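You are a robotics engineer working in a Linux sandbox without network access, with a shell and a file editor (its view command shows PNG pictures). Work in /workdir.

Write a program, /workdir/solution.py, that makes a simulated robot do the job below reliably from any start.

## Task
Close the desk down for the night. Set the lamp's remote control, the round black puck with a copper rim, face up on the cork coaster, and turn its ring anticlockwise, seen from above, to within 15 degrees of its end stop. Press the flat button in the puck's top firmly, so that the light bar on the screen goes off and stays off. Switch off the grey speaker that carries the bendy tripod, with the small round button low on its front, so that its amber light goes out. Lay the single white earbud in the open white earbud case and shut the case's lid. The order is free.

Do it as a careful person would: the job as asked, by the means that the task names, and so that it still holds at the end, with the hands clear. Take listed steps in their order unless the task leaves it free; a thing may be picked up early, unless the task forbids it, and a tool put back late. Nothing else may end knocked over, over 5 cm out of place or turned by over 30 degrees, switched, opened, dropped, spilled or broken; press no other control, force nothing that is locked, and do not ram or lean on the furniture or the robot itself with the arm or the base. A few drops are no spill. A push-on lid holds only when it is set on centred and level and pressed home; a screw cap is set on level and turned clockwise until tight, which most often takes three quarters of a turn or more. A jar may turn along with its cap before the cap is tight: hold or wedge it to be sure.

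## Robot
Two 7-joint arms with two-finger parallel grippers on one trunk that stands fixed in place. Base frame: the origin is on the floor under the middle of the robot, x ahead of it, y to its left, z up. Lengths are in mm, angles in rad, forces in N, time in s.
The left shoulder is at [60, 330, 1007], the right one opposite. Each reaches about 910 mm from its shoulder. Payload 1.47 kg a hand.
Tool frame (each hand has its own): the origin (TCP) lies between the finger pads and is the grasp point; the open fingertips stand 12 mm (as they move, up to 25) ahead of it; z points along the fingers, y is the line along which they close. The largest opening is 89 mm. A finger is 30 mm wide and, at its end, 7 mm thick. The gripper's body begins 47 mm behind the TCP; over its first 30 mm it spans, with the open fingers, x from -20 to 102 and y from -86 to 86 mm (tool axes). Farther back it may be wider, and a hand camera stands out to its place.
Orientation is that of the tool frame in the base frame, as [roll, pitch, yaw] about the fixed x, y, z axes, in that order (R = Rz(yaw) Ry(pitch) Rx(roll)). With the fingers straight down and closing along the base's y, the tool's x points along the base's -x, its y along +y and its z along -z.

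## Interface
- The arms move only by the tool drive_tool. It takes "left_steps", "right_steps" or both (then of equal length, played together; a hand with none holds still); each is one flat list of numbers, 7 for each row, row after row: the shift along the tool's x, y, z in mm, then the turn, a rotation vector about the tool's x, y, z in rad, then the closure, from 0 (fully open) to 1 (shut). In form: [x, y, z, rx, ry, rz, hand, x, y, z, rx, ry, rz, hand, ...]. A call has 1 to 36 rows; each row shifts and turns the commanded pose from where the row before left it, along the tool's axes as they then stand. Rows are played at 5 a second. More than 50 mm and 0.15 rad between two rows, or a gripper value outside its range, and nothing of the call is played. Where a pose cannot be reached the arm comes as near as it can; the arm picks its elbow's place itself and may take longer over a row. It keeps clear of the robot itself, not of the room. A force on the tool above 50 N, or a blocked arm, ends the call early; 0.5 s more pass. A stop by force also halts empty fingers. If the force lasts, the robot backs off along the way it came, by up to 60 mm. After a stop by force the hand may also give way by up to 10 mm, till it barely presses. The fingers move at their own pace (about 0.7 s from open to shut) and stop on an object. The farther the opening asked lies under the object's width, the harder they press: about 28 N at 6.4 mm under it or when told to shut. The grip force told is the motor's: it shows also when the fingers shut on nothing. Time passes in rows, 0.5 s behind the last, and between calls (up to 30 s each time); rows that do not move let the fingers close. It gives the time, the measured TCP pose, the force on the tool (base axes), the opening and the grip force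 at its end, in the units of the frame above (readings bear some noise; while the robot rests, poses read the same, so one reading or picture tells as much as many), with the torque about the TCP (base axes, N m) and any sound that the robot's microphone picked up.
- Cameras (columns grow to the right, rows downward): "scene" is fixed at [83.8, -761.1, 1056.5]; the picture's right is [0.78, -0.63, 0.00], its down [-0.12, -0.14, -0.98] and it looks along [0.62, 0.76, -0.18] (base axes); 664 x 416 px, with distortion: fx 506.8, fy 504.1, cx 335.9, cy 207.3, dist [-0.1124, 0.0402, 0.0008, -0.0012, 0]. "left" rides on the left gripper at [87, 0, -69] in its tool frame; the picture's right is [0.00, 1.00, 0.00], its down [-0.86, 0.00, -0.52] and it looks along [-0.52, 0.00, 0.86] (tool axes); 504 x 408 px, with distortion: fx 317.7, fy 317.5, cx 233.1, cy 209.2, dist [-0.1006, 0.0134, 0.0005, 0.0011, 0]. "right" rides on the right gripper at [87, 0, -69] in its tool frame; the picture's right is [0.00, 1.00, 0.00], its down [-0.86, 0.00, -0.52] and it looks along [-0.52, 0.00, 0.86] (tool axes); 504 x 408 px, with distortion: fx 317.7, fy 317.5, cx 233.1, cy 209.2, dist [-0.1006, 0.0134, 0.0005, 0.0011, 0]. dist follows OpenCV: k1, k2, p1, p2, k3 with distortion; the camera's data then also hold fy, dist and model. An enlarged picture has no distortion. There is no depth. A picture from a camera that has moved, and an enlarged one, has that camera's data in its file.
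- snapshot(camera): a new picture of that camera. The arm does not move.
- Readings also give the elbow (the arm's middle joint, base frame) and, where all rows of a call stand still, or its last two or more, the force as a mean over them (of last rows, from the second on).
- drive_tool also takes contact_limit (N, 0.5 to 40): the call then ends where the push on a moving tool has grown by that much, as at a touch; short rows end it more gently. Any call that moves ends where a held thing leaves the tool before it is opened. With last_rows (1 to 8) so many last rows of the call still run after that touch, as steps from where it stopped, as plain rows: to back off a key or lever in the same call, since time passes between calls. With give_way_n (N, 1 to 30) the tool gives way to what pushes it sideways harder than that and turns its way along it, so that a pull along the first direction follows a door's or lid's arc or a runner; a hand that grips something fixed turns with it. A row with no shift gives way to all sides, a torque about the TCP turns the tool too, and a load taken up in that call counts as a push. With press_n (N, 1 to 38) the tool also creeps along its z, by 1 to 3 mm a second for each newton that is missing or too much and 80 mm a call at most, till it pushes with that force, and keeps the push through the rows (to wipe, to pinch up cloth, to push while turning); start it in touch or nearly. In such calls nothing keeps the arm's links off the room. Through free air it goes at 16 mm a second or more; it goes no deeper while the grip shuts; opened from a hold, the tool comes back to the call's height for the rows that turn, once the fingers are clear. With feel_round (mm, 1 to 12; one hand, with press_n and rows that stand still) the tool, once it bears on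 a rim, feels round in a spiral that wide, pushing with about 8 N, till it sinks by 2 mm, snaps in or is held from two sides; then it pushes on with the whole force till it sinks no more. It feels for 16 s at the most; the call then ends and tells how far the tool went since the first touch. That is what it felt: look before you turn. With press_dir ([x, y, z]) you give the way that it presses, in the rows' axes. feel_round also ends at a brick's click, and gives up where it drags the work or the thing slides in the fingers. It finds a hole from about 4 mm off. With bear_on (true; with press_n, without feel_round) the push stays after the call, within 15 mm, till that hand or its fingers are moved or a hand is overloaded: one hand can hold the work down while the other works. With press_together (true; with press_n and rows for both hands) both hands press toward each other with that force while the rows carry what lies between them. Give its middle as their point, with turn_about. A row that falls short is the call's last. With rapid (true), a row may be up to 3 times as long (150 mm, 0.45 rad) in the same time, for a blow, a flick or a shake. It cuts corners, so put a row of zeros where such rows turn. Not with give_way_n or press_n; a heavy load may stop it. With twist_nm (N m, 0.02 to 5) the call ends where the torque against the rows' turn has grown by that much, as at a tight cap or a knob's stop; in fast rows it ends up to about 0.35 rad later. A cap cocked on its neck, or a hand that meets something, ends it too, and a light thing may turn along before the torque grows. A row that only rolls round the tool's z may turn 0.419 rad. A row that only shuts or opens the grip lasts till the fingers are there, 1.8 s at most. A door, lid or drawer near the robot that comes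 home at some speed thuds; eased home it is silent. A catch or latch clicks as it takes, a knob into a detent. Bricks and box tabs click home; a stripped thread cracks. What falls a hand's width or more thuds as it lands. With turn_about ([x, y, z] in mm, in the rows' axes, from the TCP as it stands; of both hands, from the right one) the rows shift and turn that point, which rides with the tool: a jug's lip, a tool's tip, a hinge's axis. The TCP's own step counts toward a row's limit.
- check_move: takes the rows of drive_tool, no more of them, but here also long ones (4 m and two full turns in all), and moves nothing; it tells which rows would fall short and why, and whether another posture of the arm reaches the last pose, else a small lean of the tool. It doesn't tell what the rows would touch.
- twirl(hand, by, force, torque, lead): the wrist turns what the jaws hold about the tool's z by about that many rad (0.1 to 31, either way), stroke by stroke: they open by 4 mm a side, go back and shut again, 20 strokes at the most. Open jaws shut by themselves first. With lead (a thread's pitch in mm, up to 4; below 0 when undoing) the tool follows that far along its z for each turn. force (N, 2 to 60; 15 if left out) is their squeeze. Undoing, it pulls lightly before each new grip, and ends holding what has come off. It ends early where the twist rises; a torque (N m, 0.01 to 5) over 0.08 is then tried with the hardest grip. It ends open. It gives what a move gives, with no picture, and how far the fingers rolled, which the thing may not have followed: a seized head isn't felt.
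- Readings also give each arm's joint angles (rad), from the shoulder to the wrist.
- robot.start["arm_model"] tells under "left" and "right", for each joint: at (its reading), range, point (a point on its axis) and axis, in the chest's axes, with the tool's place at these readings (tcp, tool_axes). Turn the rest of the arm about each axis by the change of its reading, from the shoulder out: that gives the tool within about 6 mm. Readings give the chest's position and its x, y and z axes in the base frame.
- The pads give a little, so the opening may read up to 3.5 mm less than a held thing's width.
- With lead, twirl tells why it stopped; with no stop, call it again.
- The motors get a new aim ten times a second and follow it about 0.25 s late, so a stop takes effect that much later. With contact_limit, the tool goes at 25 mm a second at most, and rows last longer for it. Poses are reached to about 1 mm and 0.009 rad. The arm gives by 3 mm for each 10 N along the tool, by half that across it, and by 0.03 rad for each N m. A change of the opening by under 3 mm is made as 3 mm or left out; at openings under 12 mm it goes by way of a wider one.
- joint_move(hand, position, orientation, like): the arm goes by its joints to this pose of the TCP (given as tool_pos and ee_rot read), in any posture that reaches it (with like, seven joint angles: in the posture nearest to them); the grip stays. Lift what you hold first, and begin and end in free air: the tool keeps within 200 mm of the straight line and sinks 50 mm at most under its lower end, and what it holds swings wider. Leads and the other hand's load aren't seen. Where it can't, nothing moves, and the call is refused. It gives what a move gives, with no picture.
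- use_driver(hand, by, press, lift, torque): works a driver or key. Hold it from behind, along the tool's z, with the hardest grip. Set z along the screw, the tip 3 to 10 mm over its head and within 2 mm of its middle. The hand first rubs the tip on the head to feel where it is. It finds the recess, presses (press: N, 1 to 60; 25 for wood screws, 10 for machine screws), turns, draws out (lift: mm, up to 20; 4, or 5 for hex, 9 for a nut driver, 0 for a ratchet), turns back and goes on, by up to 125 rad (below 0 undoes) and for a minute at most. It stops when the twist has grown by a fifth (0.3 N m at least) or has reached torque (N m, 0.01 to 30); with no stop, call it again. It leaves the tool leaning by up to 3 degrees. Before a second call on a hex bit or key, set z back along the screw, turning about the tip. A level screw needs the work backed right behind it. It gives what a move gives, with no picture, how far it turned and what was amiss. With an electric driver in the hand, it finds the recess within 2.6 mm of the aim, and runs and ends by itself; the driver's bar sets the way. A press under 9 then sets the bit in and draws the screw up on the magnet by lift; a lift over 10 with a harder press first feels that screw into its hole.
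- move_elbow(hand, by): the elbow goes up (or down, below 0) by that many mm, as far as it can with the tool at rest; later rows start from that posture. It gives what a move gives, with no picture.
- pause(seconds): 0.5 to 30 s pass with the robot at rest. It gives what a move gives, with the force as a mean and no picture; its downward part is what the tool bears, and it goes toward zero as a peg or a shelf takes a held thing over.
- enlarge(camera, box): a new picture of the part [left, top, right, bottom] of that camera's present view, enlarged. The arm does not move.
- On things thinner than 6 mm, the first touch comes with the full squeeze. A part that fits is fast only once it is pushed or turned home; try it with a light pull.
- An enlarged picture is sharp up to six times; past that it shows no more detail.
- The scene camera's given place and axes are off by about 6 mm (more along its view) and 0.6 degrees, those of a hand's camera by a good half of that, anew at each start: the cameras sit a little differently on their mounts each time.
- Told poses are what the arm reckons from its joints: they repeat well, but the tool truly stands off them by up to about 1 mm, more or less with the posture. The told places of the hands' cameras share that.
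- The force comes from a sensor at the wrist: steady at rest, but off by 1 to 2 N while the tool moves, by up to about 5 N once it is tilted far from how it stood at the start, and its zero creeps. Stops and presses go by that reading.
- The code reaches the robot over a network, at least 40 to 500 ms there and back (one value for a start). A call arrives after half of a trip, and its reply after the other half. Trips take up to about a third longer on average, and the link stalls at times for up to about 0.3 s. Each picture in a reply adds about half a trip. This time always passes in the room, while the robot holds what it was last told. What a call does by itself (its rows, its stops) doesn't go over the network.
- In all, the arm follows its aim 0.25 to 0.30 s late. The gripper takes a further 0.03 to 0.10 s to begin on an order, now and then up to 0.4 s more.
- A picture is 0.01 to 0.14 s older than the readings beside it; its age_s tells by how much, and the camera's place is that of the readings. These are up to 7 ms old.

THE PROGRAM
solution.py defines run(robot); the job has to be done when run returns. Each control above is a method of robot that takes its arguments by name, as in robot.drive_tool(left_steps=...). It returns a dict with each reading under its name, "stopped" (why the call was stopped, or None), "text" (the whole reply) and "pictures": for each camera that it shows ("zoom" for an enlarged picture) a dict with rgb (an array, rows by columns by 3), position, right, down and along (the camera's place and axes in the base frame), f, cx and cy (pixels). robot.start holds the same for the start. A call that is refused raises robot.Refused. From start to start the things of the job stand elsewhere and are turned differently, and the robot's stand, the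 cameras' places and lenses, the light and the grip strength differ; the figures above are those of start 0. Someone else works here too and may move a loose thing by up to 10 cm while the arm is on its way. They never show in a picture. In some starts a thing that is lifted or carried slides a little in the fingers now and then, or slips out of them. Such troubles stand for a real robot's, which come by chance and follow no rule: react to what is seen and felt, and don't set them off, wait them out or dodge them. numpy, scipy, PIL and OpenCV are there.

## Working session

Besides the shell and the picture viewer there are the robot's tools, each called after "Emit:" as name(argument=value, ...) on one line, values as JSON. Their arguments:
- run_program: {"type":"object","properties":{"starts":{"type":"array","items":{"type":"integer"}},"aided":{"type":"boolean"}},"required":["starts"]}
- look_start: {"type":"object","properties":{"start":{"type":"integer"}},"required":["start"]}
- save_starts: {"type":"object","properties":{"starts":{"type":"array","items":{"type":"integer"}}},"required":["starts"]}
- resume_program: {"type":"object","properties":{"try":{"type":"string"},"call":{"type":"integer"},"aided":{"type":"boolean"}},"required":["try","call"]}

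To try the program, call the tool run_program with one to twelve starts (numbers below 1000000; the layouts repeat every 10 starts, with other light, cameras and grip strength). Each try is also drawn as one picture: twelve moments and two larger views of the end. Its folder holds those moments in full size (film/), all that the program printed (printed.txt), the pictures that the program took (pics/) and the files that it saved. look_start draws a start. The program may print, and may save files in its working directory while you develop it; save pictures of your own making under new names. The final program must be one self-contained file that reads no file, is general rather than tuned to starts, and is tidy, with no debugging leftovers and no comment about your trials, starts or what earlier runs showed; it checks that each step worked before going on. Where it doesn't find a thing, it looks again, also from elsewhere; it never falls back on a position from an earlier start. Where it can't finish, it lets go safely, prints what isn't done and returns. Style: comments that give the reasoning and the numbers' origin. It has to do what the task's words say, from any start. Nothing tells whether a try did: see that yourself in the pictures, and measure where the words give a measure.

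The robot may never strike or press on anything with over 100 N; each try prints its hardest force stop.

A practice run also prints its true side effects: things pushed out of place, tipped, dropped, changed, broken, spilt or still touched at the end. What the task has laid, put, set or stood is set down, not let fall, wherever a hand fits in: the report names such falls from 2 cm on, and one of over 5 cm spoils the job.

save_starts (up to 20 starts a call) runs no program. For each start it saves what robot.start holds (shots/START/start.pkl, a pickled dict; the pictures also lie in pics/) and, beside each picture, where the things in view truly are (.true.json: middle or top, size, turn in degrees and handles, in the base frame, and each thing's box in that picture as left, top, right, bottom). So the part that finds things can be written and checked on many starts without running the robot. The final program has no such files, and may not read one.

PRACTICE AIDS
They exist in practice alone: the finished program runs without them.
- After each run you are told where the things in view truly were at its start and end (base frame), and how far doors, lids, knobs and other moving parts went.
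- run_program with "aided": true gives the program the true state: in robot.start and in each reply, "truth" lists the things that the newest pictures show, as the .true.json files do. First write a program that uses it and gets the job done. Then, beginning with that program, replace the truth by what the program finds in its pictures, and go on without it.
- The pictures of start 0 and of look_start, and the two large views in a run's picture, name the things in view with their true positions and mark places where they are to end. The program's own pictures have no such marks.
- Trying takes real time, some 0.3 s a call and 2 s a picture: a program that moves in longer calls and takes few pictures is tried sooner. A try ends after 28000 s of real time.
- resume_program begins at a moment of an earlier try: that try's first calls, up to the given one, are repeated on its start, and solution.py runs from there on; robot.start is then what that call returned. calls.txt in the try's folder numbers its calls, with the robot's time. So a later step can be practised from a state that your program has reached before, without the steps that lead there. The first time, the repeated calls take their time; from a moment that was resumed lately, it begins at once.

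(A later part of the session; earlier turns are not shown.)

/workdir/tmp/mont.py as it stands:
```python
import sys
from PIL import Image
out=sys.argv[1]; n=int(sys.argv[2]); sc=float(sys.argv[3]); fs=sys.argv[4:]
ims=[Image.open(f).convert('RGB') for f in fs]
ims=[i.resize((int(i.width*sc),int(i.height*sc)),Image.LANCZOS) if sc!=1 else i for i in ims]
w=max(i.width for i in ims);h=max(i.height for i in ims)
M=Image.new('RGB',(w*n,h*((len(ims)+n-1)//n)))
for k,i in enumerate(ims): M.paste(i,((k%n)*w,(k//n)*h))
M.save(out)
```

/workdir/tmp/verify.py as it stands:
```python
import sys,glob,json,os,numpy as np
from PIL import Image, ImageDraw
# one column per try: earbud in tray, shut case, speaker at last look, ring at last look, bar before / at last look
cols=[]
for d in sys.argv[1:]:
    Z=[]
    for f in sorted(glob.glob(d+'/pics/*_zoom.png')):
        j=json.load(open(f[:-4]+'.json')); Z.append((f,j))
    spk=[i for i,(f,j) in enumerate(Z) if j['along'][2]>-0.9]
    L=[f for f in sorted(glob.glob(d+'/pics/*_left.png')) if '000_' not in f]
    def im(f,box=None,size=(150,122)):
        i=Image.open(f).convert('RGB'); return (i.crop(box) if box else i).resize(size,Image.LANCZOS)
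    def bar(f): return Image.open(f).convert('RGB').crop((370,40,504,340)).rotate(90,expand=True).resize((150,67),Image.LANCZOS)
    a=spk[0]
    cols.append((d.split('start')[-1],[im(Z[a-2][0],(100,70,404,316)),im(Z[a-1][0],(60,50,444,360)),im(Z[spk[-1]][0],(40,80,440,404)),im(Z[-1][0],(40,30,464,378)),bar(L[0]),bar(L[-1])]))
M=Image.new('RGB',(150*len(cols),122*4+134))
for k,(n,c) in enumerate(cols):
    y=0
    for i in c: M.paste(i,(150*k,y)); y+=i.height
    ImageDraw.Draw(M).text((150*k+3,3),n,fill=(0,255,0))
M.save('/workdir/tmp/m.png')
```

```bash
cd /workdir && python3 tmp/verify.py runs/028_start* && cp tmp/m.png tmp/m_verify.png; for s in 40962 5821; do ls runs/028_start$s/pics | grep png | sed 's/.png//' | tr '\n' ' '; echo; done; ls runs/025_start27182/pics | grep png | sed 's/.png//' | tr '\n' ' '
```

```text
000_left 000_right 000_scene 006_right 009_right 011_right 014_right 016_right 019_right 022_right 024_right 027_right 028_zoom 031_right 032_zoom 037_right 045_right 048_right 050_right 062_right 063_zoom 067_right 078_right 079_zoom 084_right 085_zoom 100_right 101_zoom 106_right 107_zoom 109_right 110_zoom 113_right 124_right 127_right 128_zoom 130_right 131_zoom 134_right 147_right 148_zoom 149_right 150_zoom 151_right 152_zoom 156_right 166_right 167_zoom 168_right 170_zoom 173_right 175_left 182_left 188_right 189_zoom 193_right 194_zoom 196_right 197_zoom 199_right 201_zoom 202_left 
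000_left 000_right 000_scene 006_right 009_right 011_right 013_right 016_right 019_right 022_right 024_right 027_right 028_zoom 030_right 031_zoom 036_right 044_right 046_right 049_right 060_right 061_zoom 065_right 076_right 077_zoom 082_right 083_zoom 100_right 101_zoom 106_right 107_zoom 111_right 112_zoom 116_right 129_right 130_zoom 131_right 132_zoom 133_right 134_zoom 137_right 148_right 149_zoom 150_right 151_zoom 154_right 156_left 163_left 168_right 169_zoom 174_right 175_zoom 177_right 178_zoom 181_right 182_zoom 183_left 
000_left 000_right 000_scene 005_right 008_right 010_right 013_right 015_right 018_right 021_right 024_right 027_right 028_zoom 030_right 031_zoom 036_right 044_right 046_right 049_right 060_right 061_zoom 065_right 076_right 077_zoom 084_right 085_zoom 099_right 101_zoom 105_right 106_zoom 109_right 110_zoom 113_right 128_right 129_zoom 130_right 131_zoom 132_right 133_zoom 136_right 147_right 148_zoom 149_right 150_zoom 152_right 155_left 162_left 167_right 168_zoom 173_right 174_zoom 176_right 177_zoom 179_right 180_zoom 181_left 
```

View /workdir/tmp/m_verify.png

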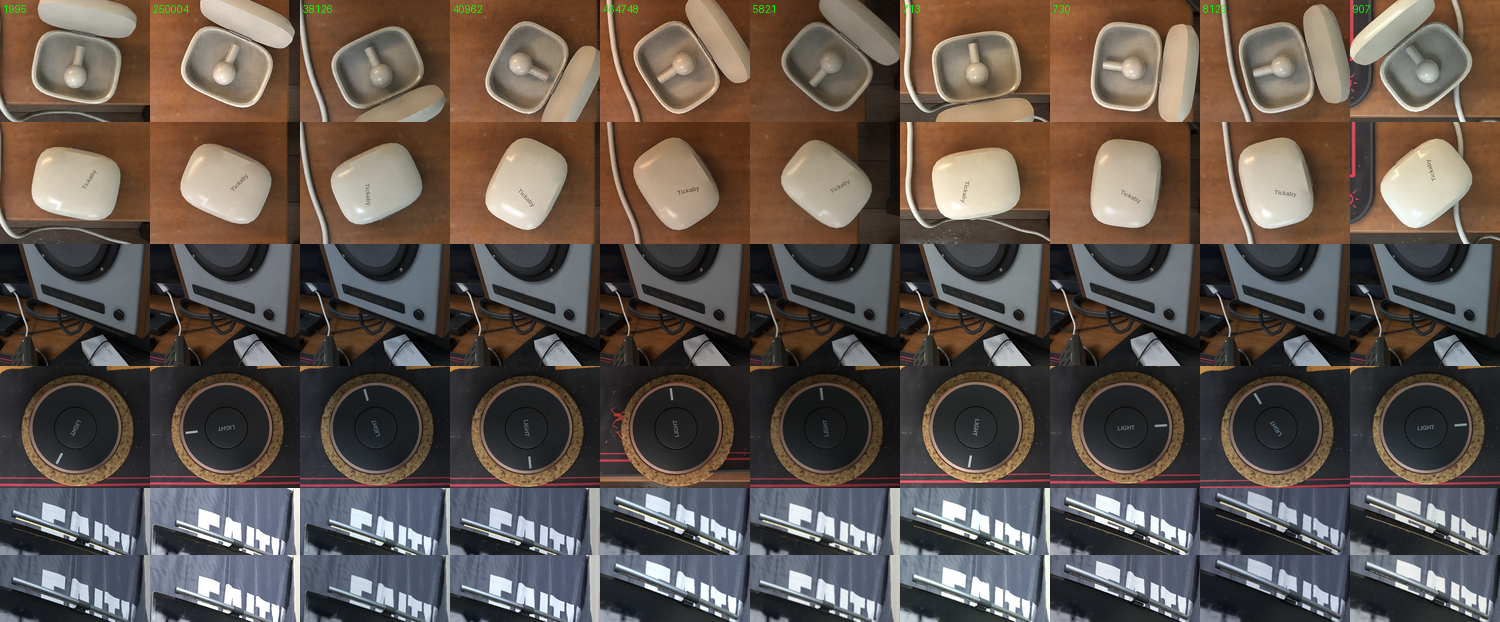

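```bash
cd /workdir && sed -n 88,104p runs/028_start40962/calls.txt; P=runs/028_start40962/pics; python3 tmp/mont.py tmp/m.png 4 0.72 $P/106_right.png $P/113_right.png $P/124_right.png $P/147_right.png; cat > solution.py <<'EOF'
def run(robot):
    print({k: robot.start.get(k) for k in ('stopped', 'heard', 'right_width', 'right_grasp_force', 'right_tool_pos', 'right_ee_rot')})
EOF
```

```text
88 163.8 s enlarge
89 166.5 s joint_move
90 167.9 s drive_tool
91 168.4 s snapshot
92 172.4 s drive_tool
93 174.4 s drive_tool
94 176.5 s drive_tool
95 178.2 s drive_tool
96 179.6 s drive_tool
97 181.2 s drive_tool
98 183.6 s joint_move
99 185.4 s drive_tool
100 185.8 s snapshot
101 187.7 s drive_tool
102 188.1 s snapshot
103 188.8 s enlarge
104 190.7 s drive_tool
```

View /workdir/tmp/m.png

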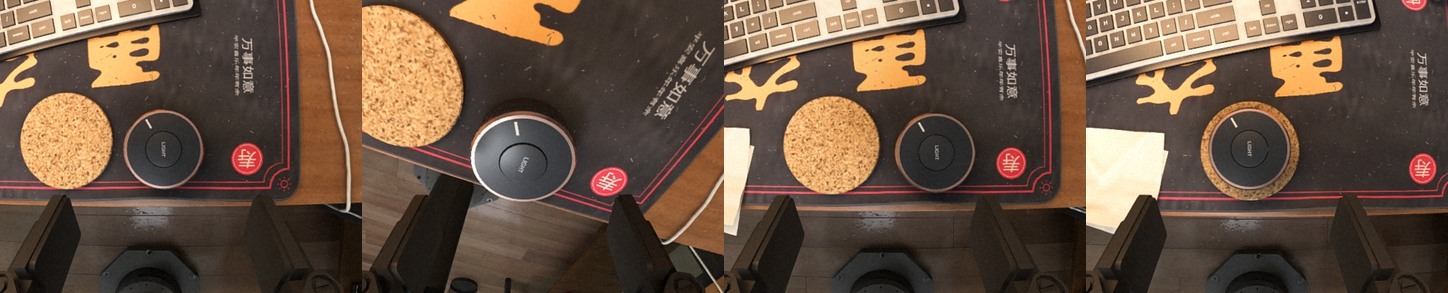

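Emit:
resume_program(try="028_start40962", call=93)

```text
start 40962: the program ran to its end; ended at 175 s after 0 calls; force stops 0; side effects: lamp dial ring is still touched; picture: runs/029_start40962/film.png
truly, at the start (base frame, mm): lamp controller middle [661.0, -82.0, 771.0], turned -180.0 degrees; coaster middle [670.0, 20.0, 766.0], turned -90.0 degrees; brightness ring middle [661.0, -82.0, 787.0], turned to 150.0 degrees (shut 0.0, open 180.0); lamp button middle [661.0, -82.0, 794.0], slid to -0.0 (shut 0.0, open 2.0); bench speaker power button middle [871.0, -368.0, 920.0], slid to -0.0 (shut 0.0, open 2.0); earbud middle [637.0, -194.0, 768.0], turned -6.0 degrees; earbud case middle [712.0, -351.0, 767.0], turned 152.0 degrees; earbud case lid middle [697.0, -380.0, 795.0], turned to 100.0 degrees (shut 0.0, open 105.0); paper towel middle [640.0, 177.0, 768.0], its own corners [[570.0, 132.0, 760.0], [590.0, 118.0, 784.0], [688.0, 108.0, 768.0], [669.0, 105.0, 763.0]], 53% lying open; charging cable middle [650.0, -393.0, 713.0]; menu key middle [783.0, 72.0, 774.0], slid to -0.0 (shut 0.0, open 1.0); second alt key middle [778.0, 97.0, 774.0], slid to -0.0 (shut 0.0, open 1.0); second ctrl key middle [788.0, 44.0, 774.0], slid to -0.0 (shut 0.0, open 1.0); left key middle [793.0, 17.0, 774.0], slid to -0.0 (shut 0.0, open 1.0)
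truly, at the end (base frame, mm): lamp controller middle [661.0, -83.0, 771.0], turned -180.0 degrees; coaster middle [670.0, 20.0, 766.0], turned -90.0 degrees; brightness ring middle [661.0, -83.0, 787.0], turned to 149.8 degrees (shut 0.0, open 180.0); lamp button middle [661.0, -83.0, 794.0], slid to -0.0 (shut 0.0, open 2.0); bench speaker power button middle [870.0, -367.0, 920.0], slid to -0.0 (shut 0.0, open 2.0); earbud middle [712.0, -354.0, 769.0], turned -26.0 degrees; earbud case middle [713.0, -352.0, 767.0], turned 153.0 degrees; earbud case lid middle [713.0, -352.0, 780.0], turned to -0.0 degrees (shut 0.0, open 105.0); keypad zero key middle [807.0, -52.0, 774.0], slid to -0.0 (shut 0.0, open 1.0); keypad stop key middle [813.0, -80.0, 774.0], slid to -0.0 (shut 0.0, open 1.0); right key middle [801.0, -20.0, 774.0], slid to -0.0 (shut 0.0, open 1.0); down key middle [797.0, -2.0, 774.0], slid to -0.0 (shut 0.0, open 1.0); keypad enter key middle [826.0, -96.0, 774.0], slid to -0.0 (shut 0.0, open 1.0); left key middle [793.0, 17.0, 774.0], slid to -0.0 (shut 0.0, open 1.0); keypad two key middle [829.0, -57.0, 775.0], slid to -0.0 (shut 0.0, open 1.0); keypad one key middle [825.0, -39.0, 775.0], slid to -0.0 (shut 0.0, open 1.0)
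truly, parts that move: brightness ring turns from 0 (shut) to 180 (open) degrees: 150 at the start, 149.8 to 150 on the way, 149.8 at the end; lamp button slides from 0 (shut) to 2 (open) mm: -0 at the start, -0 to -0 on the way, -0 at the end; bench speaker power button slides from 0 (shut) to 2 (open) mm: -0 at the start, -0 to 1.3 on the way, -0 at the end; earbud case lid turns from 0 (shut) to 105 (open) degrees: 100 at the start, -0 to 100.1 on the way, -0 at the end; menu key slides from 0 (shut) to 1 (open) mm: -0 at the start, -0 to -0 on the way, -0 at the end; second alt key slides from 0 (shut) to 1 (open) mm: -0 at the start, -0 to -0 on the way, -0 at the end; second ctrl key slides from 0 (shut) to 1 (open) mm: -0 at the start, -0 to -0 on the way, -0 at the end; left key slides from 0 (shut) to 1 (open) mm: -0 at the start, -0 to -0 on the way, -0 at the end
{'stopped': None, 'heard': None, 'right_width': 72.5, 'right_grasp_force': 21.2, 'right_tool_pos': [660.7, -83.0, 799.5], 'right_ee_rot': [-3.14, 0.0, 0.396]}
```

Emit:
resume_program(try="028_start40962", call=94)

```text
start 40962: the program ran to its end; ended at 177 s after 0 calls; force stops 0; side effects: lamp dial ring is still touched; picture: runs/030_start40962/film.png
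truly, at the start (base frame, mm): lamp controller middle [661.0, -82.0, 771.0], turned -180.0 degrees; coaster middle [670.0, 20.0, 766.0], turned -90.0 degrees; brightness ring middle [661.0, -82.0, 787.0], turned to 150.0 degrees (shut 0.0, open 180.0); lamp button middle [661.0, -82.0, 794.0], slid to -0.0 (shut 0.0, open 2.0); bench speaker power button middle [871.0, -368.0, 920.0], slid to -0.0 (shut 0.0, open 2.0); earbud middle [637.0, -194.0, 768.0], turned -6.0 degrees; earbud case middle [712.0, -351.0, 767.0], turned 152.0 degrees; earbud case lid middle [697.0, -380.0, 795.0], turned to 100.0 degrees (shut 0.0, open 105.0); paper towel middle [640.0, 177.0, 768.0], its own corners [[570.0, 132.0, 760.0], [590.0, 118.0, 784.0], [688.0, 108.0, 768.0], [669.0, 105.0, 763.0]], 53% lying open; charging cable middle [650.0, -393.0, 713.0]; menu key middle [783.0, 72.0, 774.0], slid to -0.0 (shut 0.0, open 1.0); second alt key middle [778.0, 97.0, 774.0], slid to -0.0 (shut 0.0, open 1.0); second ctrl key middle [788.0, 44.0, 774.0], slid to -0.0 (shut 0.0, open 1.0); left key middle [793.0, 17.0, 774.0], slid to -0.0 (shut 0.0, open 1.0)
truly, at the end (base frame, mm): lamp controller middle [671.0, 20.0, 796.0], turned 180.0 degrees; coaster middle [670.0, 20.0, 766.0], turned -90.0 degrees; brightness ring middle [671.0, 20.0, 812.0], turned to 150.1 degrees (shut 0.0, open 180.0); lamp button middle [671.0, 20.0, 819.0], slid to -0.0 (shut 0.0, open 2.0); bench speaker power button middle [870.0, -367.0, 920.0], slid to -0.0 (shut 0.0, open 2.0); earbud case middle [713.0, -352.0, 767.0], turned 153.0 degrees; earbud case lid middle [713.0, -352.0, 780.0], turned to -0.0 degrees (shut 0.0, open 105.0); second ctrl key middle [788.0, 44.0, 774.0], slid to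 -0.0 (shut 0.0, open 1.0); left key middle [793.0, 17.0, 774.0], slid to -0.0 (shut 0.0, open 1.0); menu key middle [783.0, 72.0, 774.0], slid to -0.0 (shut 0.0, open 1.0); down key middle [797.0, -2.0, 774.0], slid to -0.0 (shut 0.0, open 1.0); second alt key middle [778.0, 97.0, 774.0], slid to -0.0 (shut 0.0, open 1.0); right key middle [801.0, -20.0, 774.0], slid to -0.0 (shut 0.0, open 1.0); second shift key middle [806.0, 55.0, 775.0], slid to -0.0 (shut 0.0, open 1.0); slash key middle [801.0, 85.0, 775.0], slid to -0.0 (shut 0.0, open 1.0); up key middle [817.0, 2.0, 775.0], slid to -0.0 (shut 0.0, open 1.0)
truly, parts that move: brightness ring turns from 0 (shut) to 180 (open) degrees: 150 at the start, 149.8 to 150.1 on the way, 150.1 at the end; lamp button slides from 0 (shut) to 2 (open) mm: -0 at the start, -0 to -0 on the way, -0 at the end; bench speaker power button slides from 0 (shut) to 2 (open) mm: -0 at the start, -0 to -0 on the way, -0 at the end; earbud case lid turns from 0 (shut) to 105 (open) degrees: 100 at the start, -0 to 100 on the way, -0 at the end; menu key slides from 0 (shut) to 1 (open) mm: -0 at the start, -0 to -0 on the way, -0 at the end; second alt key slides from 0 (shut) to 1 (open) mm: -0 at the start, -0 to -0 on the way, -0 at the end; second ctrl key slides from 0 (shut) to 1 (open) mm: -0 at the start, -0 to -0 on the way, -0 at the end; left key slides from 0 (shut) to 1 (open) mm: -0 at the start, -0 to -0 on the way, -0 at the end
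{'stopped': None, 'heard': None, 'right_width': 72.5, 'right_grasp_force': 20.6, 'right_tool_pos': [670.3, 19.6, 824.9], 'right_ee_rot': [3.138, -0.005, 0.387]}
```

```bash
cd /workdir && cp tmp/final_v4.py solution.py && cmp solution.py runs/028_start40962/solution.py && echo restored; grep -h "take puck\|HITCH" runs/01[56]_*/debug.txt runs/021_*/debug.txt runs/01[56]_*/printed.txt 2>/dev/null | cut -c1-110 | awk '{print $1,$2}' | sort | uniq -c
```

```text
restored
      3 HITCH the
     42 take puck
```

```bash
cd /workdir && cmp solution.py runs/028_start8129/solution.py && cmp solution.py runs/025_start120/solution.py && python3 -m py_compile solution.py && echo "solution.py is the file of the last 20 tries" && cat runs/025_*/printed.txt runs/028_*/printed.txt | sort | uniq -c
```

```text
solution.py is the file of the last 20 tries
     20 The desk is closed down.
```

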